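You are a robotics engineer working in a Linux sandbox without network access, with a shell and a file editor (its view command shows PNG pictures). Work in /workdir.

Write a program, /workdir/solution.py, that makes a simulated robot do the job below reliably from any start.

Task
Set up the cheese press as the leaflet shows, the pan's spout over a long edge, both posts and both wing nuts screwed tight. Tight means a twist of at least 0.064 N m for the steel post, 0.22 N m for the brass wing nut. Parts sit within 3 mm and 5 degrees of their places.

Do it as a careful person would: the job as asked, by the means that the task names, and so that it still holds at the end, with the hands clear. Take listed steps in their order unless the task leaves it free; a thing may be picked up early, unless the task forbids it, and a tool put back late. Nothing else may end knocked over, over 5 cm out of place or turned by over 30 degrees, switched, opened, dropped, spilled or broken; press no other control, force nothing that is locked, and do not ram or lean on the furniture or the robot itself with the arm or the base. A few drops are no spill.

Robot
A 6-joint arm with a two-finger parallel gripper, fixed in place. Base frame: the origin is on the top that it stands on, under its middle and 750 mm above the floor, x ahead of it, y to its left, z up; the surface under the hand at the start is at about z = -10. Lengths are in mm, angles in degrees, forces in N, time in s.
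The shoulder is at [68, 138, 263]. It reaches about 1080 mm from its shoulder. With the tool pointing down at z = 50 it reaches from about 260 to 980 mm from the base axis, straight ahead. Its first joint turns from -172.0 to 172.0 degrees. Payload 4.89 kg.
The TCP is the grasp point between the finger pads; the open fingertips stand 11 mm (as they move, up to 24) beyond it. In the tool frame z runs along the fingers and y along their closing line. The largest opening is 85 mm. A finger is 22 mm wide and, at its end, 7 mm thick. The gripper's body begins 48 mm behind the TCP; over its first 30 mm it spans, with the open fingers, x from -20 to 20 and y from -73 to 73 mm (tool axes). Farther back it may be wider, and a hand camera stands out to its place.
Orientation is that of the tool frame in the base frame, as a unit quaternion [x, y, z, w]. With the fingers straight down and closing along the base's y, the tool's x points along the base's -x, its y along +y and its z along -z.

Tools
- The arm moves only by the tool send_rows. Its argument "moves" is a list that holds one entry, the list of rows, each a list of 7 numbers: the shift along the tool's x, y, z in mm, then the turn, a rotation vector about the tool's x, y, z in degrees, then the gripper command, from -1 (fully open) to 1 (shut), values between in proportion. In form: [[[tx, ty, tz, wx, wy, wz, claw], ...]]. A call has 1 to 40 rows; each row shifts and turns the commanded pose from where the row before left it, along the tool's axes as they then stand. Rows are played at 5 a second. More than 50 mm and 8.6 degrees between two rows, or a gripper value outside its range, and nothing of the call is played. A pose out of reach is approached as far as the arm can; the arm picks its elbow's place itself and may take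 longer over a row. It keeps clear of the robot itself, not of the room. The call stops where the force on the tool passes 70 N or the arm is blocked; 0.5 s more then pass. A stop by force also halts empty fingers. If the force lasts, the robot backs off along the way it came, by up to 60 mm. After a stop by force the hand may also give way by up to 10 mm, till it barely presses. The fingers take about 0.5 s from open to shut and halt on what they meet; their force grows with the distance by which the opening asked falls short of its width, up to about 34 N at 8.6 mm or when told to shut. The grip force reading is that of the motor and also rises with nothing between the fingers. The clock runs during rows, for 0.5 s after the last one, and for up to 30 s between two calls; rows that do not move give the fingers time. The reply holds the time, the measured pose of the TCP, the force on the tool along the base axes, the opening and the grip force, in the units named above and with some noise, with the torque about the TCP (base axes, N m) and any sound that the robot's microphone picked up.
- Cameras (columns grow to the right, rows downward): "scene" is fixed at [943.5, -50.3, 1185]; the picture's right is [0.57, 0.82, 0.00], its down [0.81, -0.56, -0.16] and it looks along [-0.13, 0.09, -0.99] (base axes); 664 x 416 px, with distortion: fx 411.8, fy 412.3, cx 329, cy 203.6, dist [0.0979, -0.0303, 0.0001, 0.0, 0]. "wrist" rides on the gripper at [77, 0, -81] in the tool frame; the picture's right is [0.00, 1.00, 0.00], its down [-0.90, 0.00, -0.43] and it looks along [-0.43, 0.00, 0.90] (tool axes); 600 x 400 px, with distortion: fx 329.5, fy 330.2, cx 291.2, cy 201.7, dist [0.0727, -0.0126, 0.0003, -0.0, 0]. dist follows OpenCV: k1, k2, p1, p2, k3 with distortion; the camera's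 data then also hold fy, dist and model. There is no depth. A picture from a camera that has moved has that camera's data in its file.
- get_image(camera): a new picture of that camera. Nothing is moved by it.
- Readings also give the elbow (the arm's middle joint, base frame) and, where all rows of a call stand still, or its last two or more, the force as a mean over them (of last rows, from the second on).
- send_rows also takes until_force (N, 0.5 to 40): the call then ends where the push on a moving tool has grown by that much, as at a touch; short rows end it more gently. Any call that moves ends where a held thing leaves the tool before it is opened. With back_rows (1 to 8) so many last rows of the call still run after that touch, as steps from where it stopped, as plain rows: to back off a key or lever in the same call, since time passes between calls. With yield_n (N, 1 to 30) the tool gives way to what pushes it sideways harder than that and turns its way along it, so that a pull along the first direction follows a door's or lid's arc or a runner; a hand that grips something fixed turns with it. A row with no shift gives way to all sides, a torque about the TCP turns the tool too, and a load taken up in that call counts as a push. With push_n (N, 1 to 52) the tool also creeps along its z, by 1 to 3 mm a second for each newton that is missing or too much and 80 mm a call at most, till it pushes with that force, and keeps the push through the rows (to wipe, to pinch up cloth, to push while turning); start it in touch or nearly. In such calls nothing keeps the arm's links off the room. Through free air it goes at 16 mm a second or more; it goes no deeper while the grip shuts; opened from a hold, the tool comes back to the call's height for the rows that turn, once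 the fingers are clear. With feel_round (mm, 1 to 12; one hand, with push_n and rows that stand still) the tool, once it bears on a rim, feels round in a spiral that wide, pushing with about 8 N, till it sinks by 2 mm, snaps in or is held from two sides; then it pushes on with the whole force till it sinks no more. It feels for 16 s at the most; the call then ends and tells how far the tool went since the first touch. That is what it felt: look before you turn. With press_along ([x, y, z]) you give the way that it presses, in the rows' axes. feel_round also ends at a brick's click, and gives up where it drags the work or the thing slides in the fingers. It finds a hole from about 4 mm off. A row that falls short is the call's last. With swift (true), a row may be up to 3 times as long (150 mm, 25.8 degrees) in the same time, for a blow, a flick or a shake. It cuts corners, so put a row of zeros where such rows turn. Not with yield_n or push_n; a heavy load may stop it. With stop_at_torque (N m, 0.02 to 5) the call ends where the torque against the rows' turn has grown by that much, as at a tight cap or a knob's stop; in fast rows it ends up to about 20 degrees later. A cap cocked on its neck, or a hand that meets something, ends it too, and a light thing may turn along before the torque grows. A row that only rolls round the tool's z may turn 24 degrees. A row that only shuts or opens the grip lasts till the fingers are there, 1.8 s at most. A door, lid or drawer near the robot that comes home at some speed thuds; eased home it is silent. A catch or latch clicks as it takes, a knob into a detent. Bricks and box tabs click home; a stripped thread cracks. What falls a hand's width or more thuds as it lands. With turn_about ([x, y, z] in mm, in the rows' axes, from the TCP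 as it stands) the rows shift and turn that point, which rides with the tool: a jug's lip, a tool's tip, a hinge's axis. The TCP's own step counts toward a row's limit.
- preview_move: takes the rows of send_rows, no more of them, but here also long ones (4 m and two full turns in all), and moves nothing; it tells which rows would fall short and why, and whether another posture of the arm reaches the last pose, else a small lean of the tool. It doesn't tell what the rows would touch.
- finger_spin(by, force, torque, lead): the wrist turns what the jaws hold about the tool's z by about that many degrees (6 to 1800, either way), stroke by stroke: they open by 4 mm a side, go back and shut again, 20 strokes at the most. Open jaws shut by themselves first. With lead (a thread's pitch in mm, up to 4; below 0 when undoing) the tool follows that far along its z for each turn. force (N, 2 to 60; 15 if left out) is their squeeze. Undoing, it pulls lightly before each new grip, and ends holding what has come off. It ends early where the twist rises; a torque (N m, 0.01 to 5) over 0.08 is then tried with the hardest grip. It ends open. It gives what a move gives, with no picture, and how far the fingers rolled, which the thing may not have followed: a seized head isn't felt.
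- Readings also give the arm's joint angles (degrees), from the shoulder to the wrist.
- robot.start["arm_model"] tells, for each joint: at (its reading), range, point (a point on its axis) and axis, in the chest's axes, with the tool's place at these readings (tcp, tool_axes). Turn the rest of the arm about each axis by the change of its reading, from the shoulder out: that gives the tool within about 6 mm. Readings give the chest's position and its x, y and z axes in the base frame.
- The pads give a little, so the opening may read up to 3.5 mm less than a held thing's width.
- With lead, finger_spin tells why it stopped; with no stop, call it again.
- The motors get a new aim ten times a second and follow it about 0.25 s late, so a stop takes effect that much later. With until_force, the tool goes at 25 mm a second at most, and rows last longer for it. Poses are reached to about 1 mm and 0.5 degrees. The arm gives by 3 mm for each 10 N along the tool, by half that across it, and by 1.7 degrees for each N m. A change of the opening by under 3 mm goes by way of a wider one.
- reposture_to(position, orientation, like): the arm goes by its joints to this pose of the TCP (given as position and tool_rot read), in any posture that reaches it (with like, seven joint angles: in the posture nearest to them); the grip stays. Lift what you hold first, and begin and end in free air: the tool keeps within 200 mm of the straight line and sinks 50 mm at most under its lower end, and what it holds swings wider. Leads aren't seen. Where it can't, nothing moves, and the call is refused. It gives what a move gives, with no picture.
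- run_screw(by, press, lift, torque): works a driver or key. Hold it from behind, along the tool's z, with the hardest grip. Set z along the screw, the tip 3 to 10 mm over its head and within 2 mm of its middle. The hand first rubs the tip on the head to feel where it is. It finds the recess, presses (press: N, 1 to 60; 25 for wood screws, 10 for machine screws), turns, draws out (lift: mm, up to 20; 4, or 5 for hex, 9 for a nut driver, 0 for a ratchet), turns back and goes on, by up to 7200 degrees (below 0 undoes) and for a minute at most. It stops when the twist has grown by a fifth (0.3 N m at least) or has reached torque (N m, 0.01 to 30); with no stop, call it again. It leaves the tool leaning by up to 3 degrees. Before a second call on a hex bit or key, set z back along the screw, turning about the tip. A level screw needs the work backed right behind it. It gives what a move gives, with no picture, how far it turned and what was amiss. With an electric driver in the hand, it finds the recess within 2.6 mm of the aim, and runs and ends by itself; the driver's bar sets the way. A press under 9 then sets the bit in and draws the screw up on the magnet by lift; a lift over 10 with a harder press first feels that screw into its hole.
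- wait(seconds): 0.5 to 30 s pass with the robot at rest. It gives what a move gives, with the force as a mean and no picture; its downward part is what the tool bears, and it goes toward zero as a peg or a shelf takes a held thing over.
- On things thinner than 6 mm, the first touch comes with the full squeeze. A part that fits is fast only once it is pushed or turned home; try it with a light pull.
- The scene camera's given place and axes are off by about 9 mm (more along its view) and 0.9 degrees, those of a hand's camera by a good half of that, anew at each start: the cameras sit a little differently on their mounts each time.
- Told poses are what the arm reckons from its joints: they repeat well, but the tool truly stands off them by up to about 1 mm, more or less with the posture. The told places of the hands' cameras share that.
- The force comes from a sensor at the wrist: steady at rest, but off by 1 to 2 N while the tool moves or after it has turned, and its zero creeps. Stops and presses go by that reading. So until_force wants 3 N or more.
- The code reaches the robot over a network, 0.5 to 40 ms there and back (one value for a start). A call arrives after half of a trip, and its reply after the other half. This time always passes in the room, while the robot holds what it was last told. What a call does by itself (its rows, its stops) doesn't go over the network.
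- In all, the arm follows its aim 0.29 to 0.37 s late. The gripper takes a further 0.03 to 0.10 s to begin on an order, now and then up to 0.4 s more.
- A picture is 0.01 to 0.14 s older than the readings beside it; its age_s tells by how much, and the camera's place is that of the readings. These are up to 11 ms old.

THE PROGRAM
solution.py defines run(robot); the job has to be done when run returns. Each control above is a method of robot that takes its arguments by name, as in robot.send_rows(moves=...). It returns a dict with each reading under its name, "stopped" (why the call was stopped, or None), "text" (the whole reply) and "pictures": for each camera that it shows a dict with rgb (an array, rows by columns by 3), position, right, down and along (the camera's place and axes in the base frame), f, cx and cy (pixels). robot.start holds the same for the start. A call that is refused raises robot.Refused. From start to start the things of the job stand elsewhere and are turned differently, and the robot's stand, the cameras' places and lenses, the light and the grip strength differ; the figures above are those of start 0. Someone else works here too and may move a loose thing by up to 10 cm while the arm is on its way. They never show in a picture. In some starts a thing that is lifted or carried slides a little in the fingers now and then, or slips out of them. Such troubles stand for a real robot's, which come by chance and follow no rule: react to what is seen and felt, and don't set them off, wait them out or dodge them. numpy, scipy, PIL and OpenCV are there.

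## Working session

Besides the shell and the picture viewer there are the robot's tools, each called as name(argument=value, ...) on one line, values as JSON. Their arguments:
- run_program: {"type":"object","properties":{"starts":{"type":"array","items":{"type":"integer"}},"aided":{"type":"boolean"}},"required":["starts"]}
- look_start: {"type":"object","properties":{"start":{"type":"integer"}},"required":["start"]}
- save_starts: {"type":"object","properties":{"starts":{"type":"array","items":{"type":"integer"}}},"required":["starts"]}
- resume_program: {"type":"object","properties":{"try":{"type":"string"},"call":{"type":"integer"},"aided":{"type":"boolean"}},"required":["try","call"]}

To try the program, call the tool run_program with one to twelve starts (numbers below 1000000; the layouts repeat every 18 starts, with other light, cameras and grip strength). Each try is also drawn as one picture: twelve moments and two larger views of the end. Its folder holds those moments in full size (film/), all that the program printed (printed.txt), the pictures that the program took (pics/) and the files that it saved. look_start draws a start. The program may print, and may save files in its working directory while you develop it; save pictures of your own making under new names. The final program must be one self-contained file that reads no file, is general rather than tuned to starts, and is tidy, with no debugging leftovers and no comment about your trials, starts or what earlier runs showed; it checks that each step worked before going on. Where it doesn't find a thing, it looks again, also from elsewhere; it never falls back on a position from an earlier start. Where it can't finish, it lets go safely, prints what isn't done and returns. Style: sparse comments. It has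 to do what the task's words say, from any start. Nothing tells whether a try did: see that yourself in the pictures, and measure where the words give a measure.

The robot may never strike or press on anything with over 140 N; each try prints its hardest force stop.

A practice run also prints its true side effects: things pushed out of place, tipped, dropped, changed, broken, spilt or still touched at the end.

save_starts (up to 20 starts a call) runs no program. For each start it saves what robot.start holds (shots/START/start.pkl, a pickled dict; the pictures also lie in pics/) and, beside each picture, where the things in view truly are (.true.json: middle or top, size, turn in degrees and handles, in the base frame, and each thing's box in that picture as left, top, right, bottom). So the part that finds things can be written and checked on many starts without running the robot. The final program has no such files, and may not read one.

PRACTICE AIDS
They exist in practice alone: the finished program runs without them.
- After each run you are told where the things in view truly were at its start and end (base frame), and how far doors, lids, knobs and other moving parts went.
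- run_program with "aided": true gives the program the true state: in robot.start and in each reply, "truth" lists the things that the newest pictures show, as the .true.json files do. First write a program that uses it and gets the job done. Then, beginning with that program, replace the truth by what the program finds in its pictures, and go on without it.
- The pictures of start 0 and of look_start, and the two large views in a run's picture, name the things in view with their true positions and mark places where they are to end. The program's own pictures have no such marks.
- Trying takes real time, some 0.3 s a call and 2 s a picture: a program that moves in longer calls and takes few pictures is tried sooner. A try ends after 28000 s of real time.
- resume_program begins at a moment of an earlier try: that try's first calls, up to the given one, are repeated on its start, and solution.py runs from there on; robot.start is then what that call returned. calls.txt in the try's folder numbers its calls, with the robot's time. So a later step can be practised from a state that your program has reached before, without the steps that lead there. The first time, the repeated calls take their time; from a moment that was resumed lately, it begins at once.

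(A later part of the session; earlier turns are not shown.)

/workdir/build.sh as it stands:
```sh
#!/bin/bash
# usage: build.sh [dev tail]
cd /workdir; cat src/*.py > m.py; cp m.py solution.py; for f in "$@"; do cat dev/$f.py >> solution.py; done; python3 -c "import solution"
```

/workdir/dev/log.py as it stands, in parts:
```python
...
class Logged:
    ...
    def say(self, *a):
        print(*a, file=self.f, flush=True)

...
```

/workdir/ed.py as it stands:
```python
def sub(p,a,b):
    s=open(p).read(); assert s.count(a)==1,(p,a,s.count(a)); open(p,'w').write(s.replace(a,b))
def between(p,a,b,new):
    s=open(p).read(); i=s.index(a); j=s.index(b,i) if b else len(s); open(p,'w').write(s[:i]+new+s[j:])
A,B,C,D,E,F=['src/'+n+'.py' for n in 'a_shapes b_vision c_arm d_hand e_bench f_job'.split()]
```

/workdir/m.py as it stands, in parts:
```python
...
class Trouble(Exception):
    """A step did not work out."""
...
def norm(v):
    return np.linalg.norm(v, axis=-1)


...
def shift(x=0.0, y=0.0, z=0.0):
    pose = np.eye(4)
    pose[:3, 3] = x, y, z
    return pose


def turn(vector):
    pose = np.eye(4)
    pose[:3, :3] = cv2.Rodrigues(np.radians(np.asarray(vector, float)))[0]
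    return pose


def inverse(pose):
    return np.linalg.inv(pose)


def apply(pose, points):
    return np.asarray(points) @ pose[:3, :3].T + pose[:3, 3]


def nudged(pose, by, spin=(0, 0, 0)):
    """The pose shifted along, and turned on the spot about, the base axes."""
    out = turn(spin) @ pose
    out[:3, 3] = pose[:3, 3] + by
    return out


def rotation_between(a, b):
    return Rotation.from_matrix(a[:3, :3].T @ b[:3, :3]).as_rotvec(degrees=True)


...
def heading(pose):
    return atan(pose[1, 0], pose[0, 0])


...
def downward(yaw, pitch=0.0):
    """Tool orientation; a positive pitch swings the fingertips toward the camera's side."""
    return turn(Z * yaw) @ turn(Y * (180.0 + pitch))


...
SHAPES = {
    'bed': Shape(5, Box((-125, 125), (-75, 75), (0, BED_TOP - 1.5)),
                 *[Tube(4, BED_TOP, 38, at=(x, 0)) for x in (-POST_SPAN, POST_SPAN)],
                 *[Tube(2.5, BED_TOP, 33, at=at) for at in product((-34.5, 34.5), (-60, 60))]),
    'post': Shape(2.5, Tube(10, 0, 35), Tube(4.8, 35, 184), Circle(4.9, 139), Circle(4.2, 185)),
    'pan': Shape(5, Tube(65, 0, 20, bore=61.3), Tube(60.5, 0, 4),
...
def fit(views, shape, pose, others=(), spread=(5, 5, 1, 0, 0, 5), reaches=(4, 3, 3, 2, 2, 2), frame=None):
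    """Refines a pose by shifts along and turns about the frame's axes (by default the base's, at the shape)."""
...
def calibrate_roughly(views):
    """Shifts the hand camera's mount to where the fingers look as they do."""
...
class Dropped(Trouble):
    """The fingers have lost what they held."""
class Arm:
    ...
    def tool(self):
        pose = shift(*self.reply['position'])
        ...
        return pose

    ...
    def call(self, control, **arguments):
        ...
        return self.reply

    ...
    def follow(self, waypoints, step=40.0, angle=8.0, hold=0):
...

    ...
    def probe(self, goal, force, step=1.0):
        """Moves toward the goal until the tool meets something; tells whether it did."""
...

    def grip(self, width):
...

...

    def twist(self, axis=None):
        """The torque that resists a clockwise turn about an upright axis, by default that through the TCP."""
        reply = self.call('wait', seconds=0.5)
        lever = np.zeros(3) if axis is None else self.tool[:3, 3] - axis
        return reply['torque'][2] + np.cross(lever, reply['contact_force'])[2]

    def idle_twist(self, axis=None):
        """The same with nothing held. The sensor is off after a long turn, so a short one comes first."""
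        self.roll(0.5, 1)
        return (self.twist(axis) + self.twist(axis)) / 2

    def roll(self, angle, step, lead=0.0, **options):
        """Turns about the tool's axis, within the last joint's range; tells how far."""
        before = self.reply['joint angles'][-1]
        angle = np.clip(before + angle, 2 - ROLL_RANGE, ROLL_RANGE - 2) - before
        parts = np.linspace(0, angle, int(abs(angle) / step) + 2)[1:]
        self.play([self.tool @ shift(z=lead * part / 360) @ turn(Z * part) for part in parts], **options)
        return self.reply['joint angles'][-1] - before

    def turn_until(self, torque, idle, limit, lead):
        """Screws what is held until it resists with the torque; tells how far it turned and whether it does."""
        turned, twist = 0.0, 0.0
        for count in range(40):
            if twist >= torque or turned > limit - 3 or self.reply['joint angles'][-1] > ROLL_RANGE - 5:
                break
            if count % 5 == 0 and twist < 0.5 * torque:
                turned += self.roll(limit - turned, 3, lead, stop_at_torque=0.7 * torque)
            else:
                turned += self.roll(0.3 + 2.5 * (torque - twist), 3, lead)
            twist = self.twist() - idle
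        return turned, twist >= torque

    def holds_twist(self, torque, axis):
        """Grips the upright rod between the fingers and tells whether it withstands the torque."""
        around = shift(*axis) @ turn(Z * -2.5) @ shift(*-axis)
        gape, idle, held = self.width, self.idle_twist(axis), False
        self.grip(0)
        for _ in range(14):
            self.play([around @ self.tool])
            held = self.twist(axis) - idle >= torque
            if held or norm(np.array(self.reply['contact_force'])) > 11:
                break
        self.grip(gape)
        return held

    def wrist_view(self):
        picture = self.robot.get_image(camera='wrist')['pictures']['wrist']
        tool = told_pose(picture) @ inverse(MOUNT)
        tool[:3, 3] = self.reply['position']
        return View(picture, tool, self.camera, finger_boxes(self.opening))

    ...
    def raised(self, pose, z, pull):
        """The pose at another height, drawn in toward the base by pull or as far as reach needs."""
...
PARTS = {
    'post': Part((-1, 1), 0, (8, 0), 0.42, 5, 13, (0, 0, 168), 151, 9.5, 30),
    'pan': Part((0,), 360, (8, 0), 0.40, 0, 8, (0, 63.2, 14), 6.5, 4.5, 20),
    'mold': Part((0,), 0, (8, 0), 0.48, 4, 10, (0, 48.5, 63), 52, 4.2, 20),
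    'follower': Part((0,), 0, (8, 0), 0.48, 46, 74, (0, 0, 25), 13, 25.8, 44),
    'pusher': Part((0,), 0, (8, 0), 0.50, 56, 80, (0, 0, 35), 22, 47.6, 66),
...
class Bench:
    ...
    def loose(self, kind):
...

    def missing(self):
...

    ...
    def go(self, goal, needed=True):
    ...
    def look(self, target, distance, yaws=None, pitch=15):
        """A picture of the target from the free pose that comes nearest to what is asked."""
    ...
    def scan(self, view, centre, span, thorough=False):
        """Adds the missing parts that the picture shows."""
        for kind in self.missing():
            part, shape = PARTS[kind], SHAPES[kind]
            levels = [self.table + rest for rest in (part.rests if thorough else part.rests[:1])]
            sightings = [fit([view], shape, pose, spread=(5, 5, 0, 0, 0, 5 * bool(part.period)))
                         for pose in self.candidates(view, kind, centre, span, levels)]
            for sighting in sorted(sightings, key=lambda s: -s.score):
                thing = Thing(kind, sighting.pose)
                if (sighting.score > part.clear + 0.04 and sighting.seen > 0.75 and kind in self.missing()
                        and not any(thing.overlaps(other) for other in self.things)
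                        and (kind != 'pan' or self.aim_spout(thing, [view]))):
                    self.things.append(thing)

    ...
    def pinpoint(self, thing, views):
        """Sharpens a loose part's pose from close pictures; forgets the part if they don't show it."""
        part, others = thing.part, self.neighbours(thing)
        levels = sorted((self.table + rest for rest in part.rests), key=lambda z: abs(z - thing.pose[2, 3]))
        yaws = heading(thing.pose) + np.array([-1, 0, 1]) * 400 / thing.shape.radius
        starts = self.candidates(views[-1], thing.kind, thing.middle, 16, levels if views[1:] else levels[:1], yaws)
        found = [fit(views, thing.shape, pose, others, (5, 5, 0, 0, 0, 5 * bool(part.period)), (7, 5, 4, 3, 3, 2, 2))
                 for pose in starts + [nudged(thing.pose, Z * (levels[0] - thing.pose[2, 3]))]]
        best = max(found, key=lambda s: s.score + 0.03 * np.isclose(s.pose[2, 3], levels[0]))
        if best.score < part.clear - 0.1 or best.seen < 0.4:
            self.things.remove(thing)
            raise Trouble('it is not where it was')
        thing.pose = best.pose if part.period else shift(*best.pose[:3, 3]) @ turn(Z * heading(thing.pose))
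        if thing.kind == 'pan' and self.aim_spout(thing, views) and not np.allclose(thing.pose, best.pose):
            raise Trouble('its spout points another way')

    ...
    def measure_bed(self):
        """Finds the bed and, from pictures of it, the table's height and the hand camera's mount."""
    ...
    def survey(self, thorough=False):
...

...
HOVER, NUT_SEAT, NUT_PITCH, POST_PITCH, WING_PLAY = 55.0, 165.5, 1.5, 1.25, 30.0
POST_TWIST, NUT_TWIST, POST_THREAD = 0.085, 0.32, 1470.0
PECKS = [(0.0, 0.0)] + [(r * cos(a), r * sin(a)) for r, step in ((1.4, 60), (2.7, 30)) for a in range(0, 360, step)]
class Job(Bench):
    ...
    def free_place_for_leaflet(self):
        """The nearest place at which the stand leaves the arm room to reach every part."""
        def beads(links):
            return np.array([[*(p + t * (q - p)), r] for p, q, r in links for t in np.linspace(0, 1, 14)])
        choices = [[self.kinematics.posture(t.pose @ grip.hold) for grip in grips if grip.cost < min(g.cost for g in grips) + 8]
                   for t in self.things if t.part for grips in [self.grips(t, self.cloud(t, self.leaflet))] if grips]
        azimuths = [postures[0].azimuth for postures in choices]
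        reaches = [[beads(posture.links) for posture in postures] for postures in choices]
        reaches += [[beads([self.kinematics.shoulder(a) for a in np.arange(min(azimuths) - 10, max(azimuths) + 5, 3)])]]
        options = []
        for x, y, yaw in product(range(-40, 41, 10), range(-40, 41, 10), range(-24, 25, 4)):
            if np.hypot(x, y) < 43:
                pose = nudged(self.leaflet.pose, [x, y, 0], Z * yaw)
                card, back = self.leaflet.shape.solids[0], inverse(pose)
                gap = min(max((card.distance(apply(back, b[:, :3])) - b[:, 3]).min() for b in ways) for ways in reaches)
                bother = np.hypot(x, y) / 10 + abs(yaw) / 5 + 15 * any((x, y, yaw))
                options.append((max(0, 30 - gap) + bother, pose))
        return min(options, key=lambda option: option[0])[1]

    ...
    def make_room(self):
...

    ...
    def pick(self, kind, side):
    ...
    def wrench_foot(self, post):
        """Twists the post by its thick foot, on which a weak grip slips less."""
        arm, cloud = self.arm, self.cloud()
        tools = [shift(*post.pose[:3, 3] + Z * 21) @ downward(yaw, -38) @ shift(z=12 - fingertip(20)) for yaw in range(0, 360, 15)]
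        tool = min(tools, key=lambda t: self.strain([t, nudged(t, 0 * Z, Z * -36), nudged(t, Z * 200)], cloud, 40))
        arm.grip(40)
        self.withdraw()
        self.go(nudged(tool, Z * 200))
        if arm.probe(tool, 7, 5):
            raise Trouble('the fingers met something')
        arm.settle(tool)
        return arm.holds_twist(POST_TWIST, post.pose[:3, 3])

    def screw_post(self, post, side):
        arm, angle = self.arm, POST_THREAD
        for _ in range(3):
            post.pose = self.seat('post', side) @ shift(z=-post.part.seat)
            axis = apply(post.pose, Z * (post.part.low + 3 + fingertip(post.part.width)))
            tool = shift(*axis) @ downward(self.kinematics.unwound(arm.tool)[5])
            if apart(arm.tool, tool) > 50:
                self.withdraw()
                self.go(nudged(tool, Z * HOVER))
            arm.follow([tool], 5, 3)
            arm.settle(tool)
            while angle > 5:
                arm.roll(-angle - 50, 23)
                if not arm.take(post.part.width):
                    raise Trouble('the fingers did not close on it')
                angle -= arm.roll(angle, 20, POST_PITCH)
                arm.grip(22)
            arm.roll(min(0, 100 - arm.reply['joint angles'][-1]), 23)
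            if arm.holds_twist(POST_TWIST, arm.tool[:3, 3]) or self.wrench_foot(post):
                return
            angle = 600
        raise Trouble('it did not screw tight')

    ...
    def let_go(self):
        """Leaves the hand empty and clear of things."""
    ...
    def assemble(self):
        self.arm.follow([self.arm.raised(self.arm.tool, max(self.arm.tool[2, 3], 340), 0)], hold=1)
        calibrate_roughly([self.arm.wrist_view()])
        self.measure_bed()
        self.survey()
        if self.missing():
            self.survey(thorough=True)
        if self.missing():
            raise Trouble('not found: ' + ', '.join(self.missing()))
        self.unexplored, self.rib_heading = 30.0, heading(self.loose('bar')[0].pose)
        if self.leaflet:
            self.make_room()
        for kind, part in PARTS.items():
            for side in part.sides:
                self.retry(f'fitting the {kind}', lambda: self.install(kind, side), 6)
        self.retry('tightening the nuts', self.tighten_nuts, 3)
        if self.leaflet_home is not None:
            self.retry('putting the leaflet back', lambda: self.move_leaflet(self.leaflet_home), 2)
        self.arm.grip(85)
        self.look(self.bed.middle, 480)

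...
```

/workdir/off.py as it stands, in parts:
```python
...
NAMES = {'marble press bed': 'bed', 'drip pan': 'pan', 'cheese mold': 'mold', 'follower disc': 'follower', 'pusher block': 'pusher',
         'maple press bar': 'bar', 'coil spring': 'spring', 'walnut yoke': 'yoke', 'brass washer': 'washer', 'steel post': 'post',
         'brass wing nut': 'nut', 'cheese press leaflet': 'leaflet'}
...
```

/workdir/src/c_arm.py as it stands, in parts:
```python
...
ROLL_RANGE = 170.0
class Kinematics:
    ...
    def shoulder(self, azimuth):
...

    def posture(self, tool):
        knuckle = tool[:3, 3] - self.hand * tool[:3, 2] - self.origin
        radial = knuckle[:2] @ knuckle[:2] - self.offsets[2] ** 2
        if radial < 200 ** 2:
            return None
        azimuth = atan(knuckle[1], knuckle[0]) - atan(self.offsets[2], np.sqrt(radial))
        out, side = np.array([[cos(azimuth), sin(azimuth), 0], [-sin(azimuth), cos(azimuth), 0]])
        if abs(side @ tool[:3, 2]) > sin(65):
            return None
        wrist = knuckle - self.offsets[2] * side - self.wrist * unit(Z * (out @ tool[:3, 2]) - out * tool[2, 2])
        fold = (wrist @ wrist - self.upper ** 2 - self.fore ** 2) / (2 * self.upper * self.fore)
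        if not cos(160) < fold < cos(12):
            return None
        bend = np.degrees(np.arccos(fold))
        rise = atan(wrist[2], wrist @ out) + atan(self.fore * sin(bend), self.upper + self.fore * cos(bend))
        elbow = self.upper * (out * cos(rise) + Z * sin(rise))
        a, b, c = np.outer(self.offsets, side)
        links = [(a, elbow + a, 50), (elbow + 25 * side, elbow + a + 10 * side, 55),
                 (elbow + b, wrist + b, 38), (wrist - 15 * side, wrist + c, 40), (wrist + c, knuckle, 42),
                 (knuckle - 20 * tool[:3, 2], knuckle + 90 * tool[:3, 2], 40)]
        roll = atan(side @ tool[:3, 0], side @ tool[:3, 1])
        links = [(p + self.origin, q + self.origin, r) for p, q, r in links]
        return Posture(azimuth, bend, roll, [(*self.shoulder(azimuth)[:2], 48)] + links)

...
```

View /workdir/v/a.png

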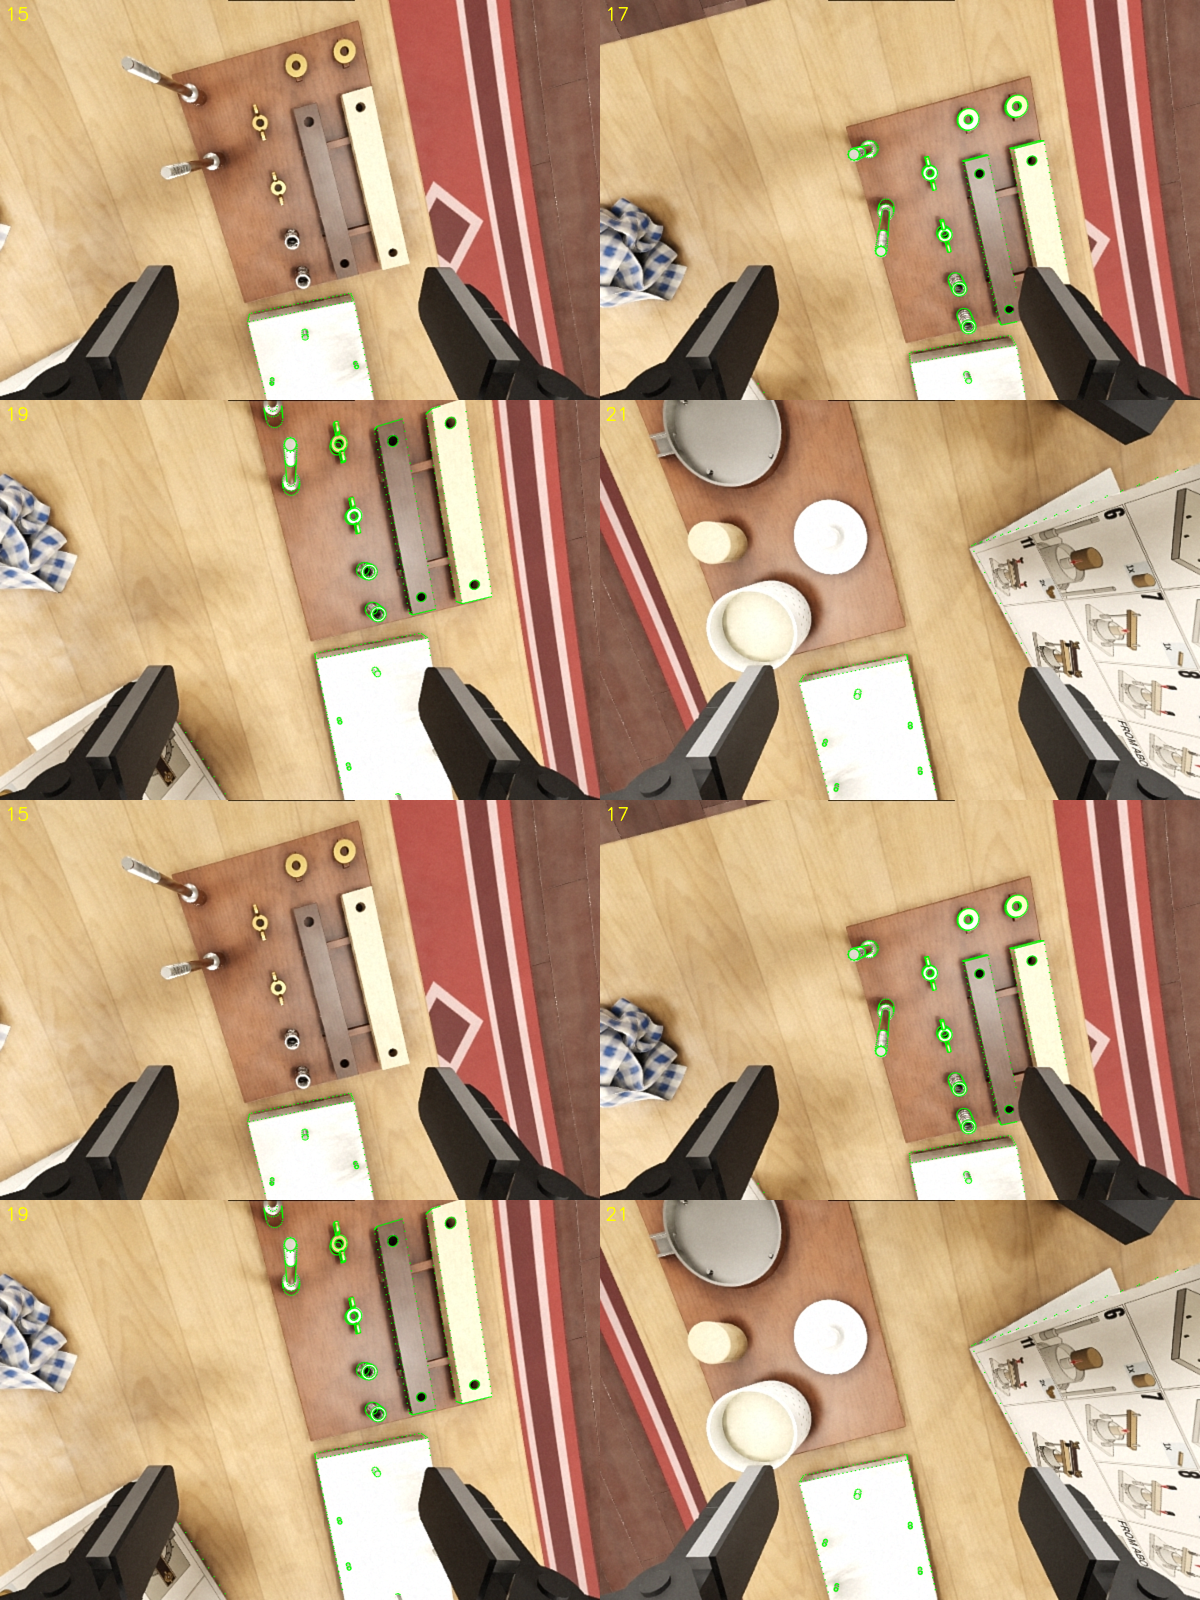

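```bash
cd /workdir && cat > e1.py <<'E'
from ed import *
between(D,"    def twist(self","    def roll(self",'''    def twist(self, axis=None):
        """The torque that resists a clockwise turn about an upright axis, by default that through the TCP.

        The sensor reads true only after a short guarded move.
        """
        replies = [self.call('wait', seconds=0.5) for _ in range(2)]
        lever = np.zeros(3) if axis is None else (self.tool[:3, 3] - axis) / 1000
        return np.mean([reply['torque'][2] + np.cross(lever, reply['contact_force'])[2] for reply in replies])

    def idle_twist(self, axis=None):
        self.roll(0.5, 1, stop_at_torque=1)
        return self.twist(axis)

''')
between(D,"    def turn_until(self","    def wrist_view",'''    def turn_until(self, torque, idle, limit, lead):
        """Screws what is held until it resists with the torque; tells how far it turned and whether it does."""
        turned, twist = 0.0, 0.0
        for count in range(40):
            if twist >= torque or turned > limit - 3 or self.reply['joint angles'][-1] > ROLL_RANGE - 5:
                break
            if count % 5 == 0 and twist < 0.5 * torque:
                turned += self.roll(limit - turned, 3, lead, stop_at_torque=0.7 * torque)
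                twist = self.twist() - idle
            turned += self.roll(0.2 + 2.5 * max(torque - twist, 0), 3, lead, stop_at_torque=1)
            twist = self.twist() - idle
        return turned, twist >= torque

    def holds_twist(self, torque, axis):
        """Grips the upright rod between the fingers and tells whether it withstands the torque."""
        gape, idle, twist = self.width, self.idle_twist(axis), 0.0
        self.grip(0)
        start = self.tool
        for angle in np.cumsum(np.linspace(0.8, 3, 16)):
            pushed = self.probe(shift(*axis) @ turn(Z * -angle) @ shift(*-axis) @ start, 10, 4)
            twist = self.twist(axis) - idle
            if twist >= torque or pushed:
                break
        self.grip(gape)
        return twist >= torque

''')
sub(F,"POST_TWIST, NUT_TWIST, POST_THREAD = 0.085, 0.32, 1470.0","POST_TWIST, NUT_TWIST, POST_THREAD = 0.12, 0.31, 1490.0")
sub(F,"""            arm.roll(min(0, 100 - arm.reply['joint angles'][-1]), 23)
            if arm.holds_twist(POST_TWIST, arm.tool[:3, 3]) or self.wrench_foot(post):""","""            if self.wrench_foot(post):""")
sub(F,'"""Twists the post by its thick foot, on which a weak grip slips less."""','"""Twists the post by its thick foot, on which the fingers slip less; tells whether it is tight."""')
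sub(C,"[(*self.shoulder(azimuth)[:2], 48)]","[(*self.shoulder(azimuth)[:2], 55)]")
sub(E,"""        if best.score < part.clear - 0.1 or best.seen < 0.4:
""","""        alone = [fit([view], thing.shape, best.pose, others, (1, 1, 1, 0, 0, 0)) for view in views]
        if min((s.score for s in alone if s.seen > 0.4), default=0) < part.clear - 0.1:
""")
sub(F,"""        azimuths = [postures[0].azimuth for postures in choices]
""","""        lookouts = [self.kinematics.posture(shift(*apply(self.bed.pose, [x, 0, 340])) @ downward(0)) for x in (-380, 380)]
        azimuths = [posture.azimuth for posture in [postures[0] for postures in choices] + lookouts if posture]
""")
sub(F,"""        if self.missing():
            self.survey(thorough=True)
        if self.missing():
            raise Trouble('not found: ' + ', '.join(self.missing()))
        self.unexplored, self.rib_heading = 30.0, heading(self.loose('bar')[0].pose)
        if self.leaflet:
            self.make_room()
""","""        self.rib_heading = heading([*self.loose('bar'), *self.loose('yoke'), self.bed][0].pose)
        if self.leaflet:
            self.make_room()
        if self.missing():
            self.survey()
        if self.missing():
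            self.survey(thorough=True)
        if self.missing():
            raise Trouble('not found: ' + ', '.join(self.missing()))
        self.unexplored = 30.0
""")
sub(E,"sighting.seen > 0.75 and kind","sighting.seen > (0.55 if kind == 'pan' else 0.75) and kind")
E
python3 e1.py
cat > dev/dropper.py <<'E'


def _drop_carry(job, kind, side, rng):
    arm = job.arm
    left = [int(min(rng.exponential(14), 45)) + 3]
    orig = arm.play
    def play(poses, hold=0, **o):
        if job.load and arm.held_width and len(poses) >= left[0]:
            n = left[0]
            claws = [1.0] * n + [float(1 - 2 * (arm.opening + 3) / 85)] * 3
            ps = (poses + [poses[-1]] * 3)[:n + 3]
            rows = [[*map(float, (inverse(a) @ b)[:3, 3]), *map(float, rotation_between(a, b)), c] for a, b, c in zip([arm.tool, *ps], ps, claws)]
            for first in range(0, len(rows), 40):
                arm.call('send_rows', moves=[rows[first:first + 40]])
            arm.held_width = None
            job.dropped_at = poses[n - 1] @ job.held
            raise Dropped('dev')
        if job.load:
            left[0] -= len(poses)
        return orig(poses, hold, **o)
    arm.play = play
    try:
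        job.pick(kind, side)
        part = PARTS[kind]
        seat = job.bed.pose @ shift(95 * side, 0, 25 + part.mouth + 30)
        job.go(seat @ turn(Z * (heading(arm.tool @ job.held) - heading(seat))) @ inverse(job.held))
        left[0] = 1
        arm.follow([nudged(arm.tool, -Z)])
    finally:
        arm.play = orig


def _assemble(self):
    robot = self.arm.robot
    seed = int(os.getcwd().split('start')[-1])
    rng = np.random.default_rng(seed)
    self.arm.follow([self.arm.raised(self.arm.tool, max(self.arm.tool[2, 3], 340), 0)], hold=1)
    calibrate_roughly([self.arm.wrist_view()])
    self.measure_bed()
    self.survey()
    self.rib_heading = heading(self.loose('bar')[0].pose)
    if self.leaflet:
        self.make_room()
    if self.missing():
        self.survey()
    self.unexplored = 30.0
    self.best_spin = lambda *a: (0, 0)
    order = ['pan', 'mold', 'follower', 'pusher', 'bar', 'spring', 'spring', 'yoke', 'washer', 'washer', 'nut', 'nut']
    order = order + ['post'] * 2 if seed % 2 else ['post'] * 2 + order
    for i, kind in enumerate(order):
        try:
            _drop_carry(self, kind, PARTS[kind].sides[i % len(PARTS[kind].sides)], rng)
        except Dropped as e:
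            at = self.dropped_at if str(e) == 'dev' else self.arm.tool @ self.held
            self.let_go()
            self.arm.grip(85)
            with suppress(Trouble):
                spot = np.array([*at[:2, 3], self.table + 10])
                self.look(spot, 400)
                n0 = robot.n
                known = [t.middle for t in self.things if t.kind == kind] + getattr(self, 'fallen_' + kind, [])
                c = [t for t in robot.truth if NAMES.get(t['name']) == kind and all(norm(np.array(t['centre']) - k) > 6 for k in known)]
                if c:
                    t = min(c, key=lambda t: norm(np.array(t['centre']) - spot))
                    setattr(self, 'fallen_' + kind, [np.array(t['centre'])])
                    robot.say('  DROP', kind, str(e)[:3], n0, 'from', int(at[2, 3] - self.table), 'moved', int(norm((t['centre'] - spot)[:2])), 'tilt', t['tilt'],
                              'z', t['centre'][2] - round(self.table / 10) * 10, 'at', t['centre'], 'yaw', t['yaw'])
                    if 3 < t['tilt'] < 177 or kind == 'washer' or t['foot_top_z'][0] - self.table > 18:
                        self.unexplored = 100.0
                        for yaw in (-90, 0, 90):
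                            self.look(np.array(t['centre']), 170 + 1.3 * SHAPES[kind].radius, [yaw], -5)
                        self.unexplored = 30.0
                else:
                    robot.say('  DROP', kind, str(e)[:3], n0, 'from', int(at[2, 3] - self.table), 'unseen')
        except Trouble as e:
            robot.say('  skip', kind, e)
            with suppress(Trouble):
                self.let_go()


Job.assemble = _assemble
E
./build.sh log full dropper && python3 t.py 1 2 9
```

```text
1 leaflet [20. 20.] -24 8 post[l21 b43 r4 g30 c0] pan[l7 b152 r-2 g30 c4] spring[l0 b82 r140 g17 c1] washer[l21 b26 r-10 g21 c1] washer[l35 b32 r-12 g25 c1] nut[l7 b34 r-31 g30 c0] 20
2 leaflet [0. 0.] 0 11 28
9 leaflet [0. 0.] -24 9 post[l21 b43 r4 g30 c0] pan[l7 b148 r1 g30 c4] spring[l0 b82 r140 g21 c1] washer[l21 b26 r-10 g18 c0] washer[l35 b30 r-23 g26 c1] nut[l7 b34 r-31 g30 c0] 24
```

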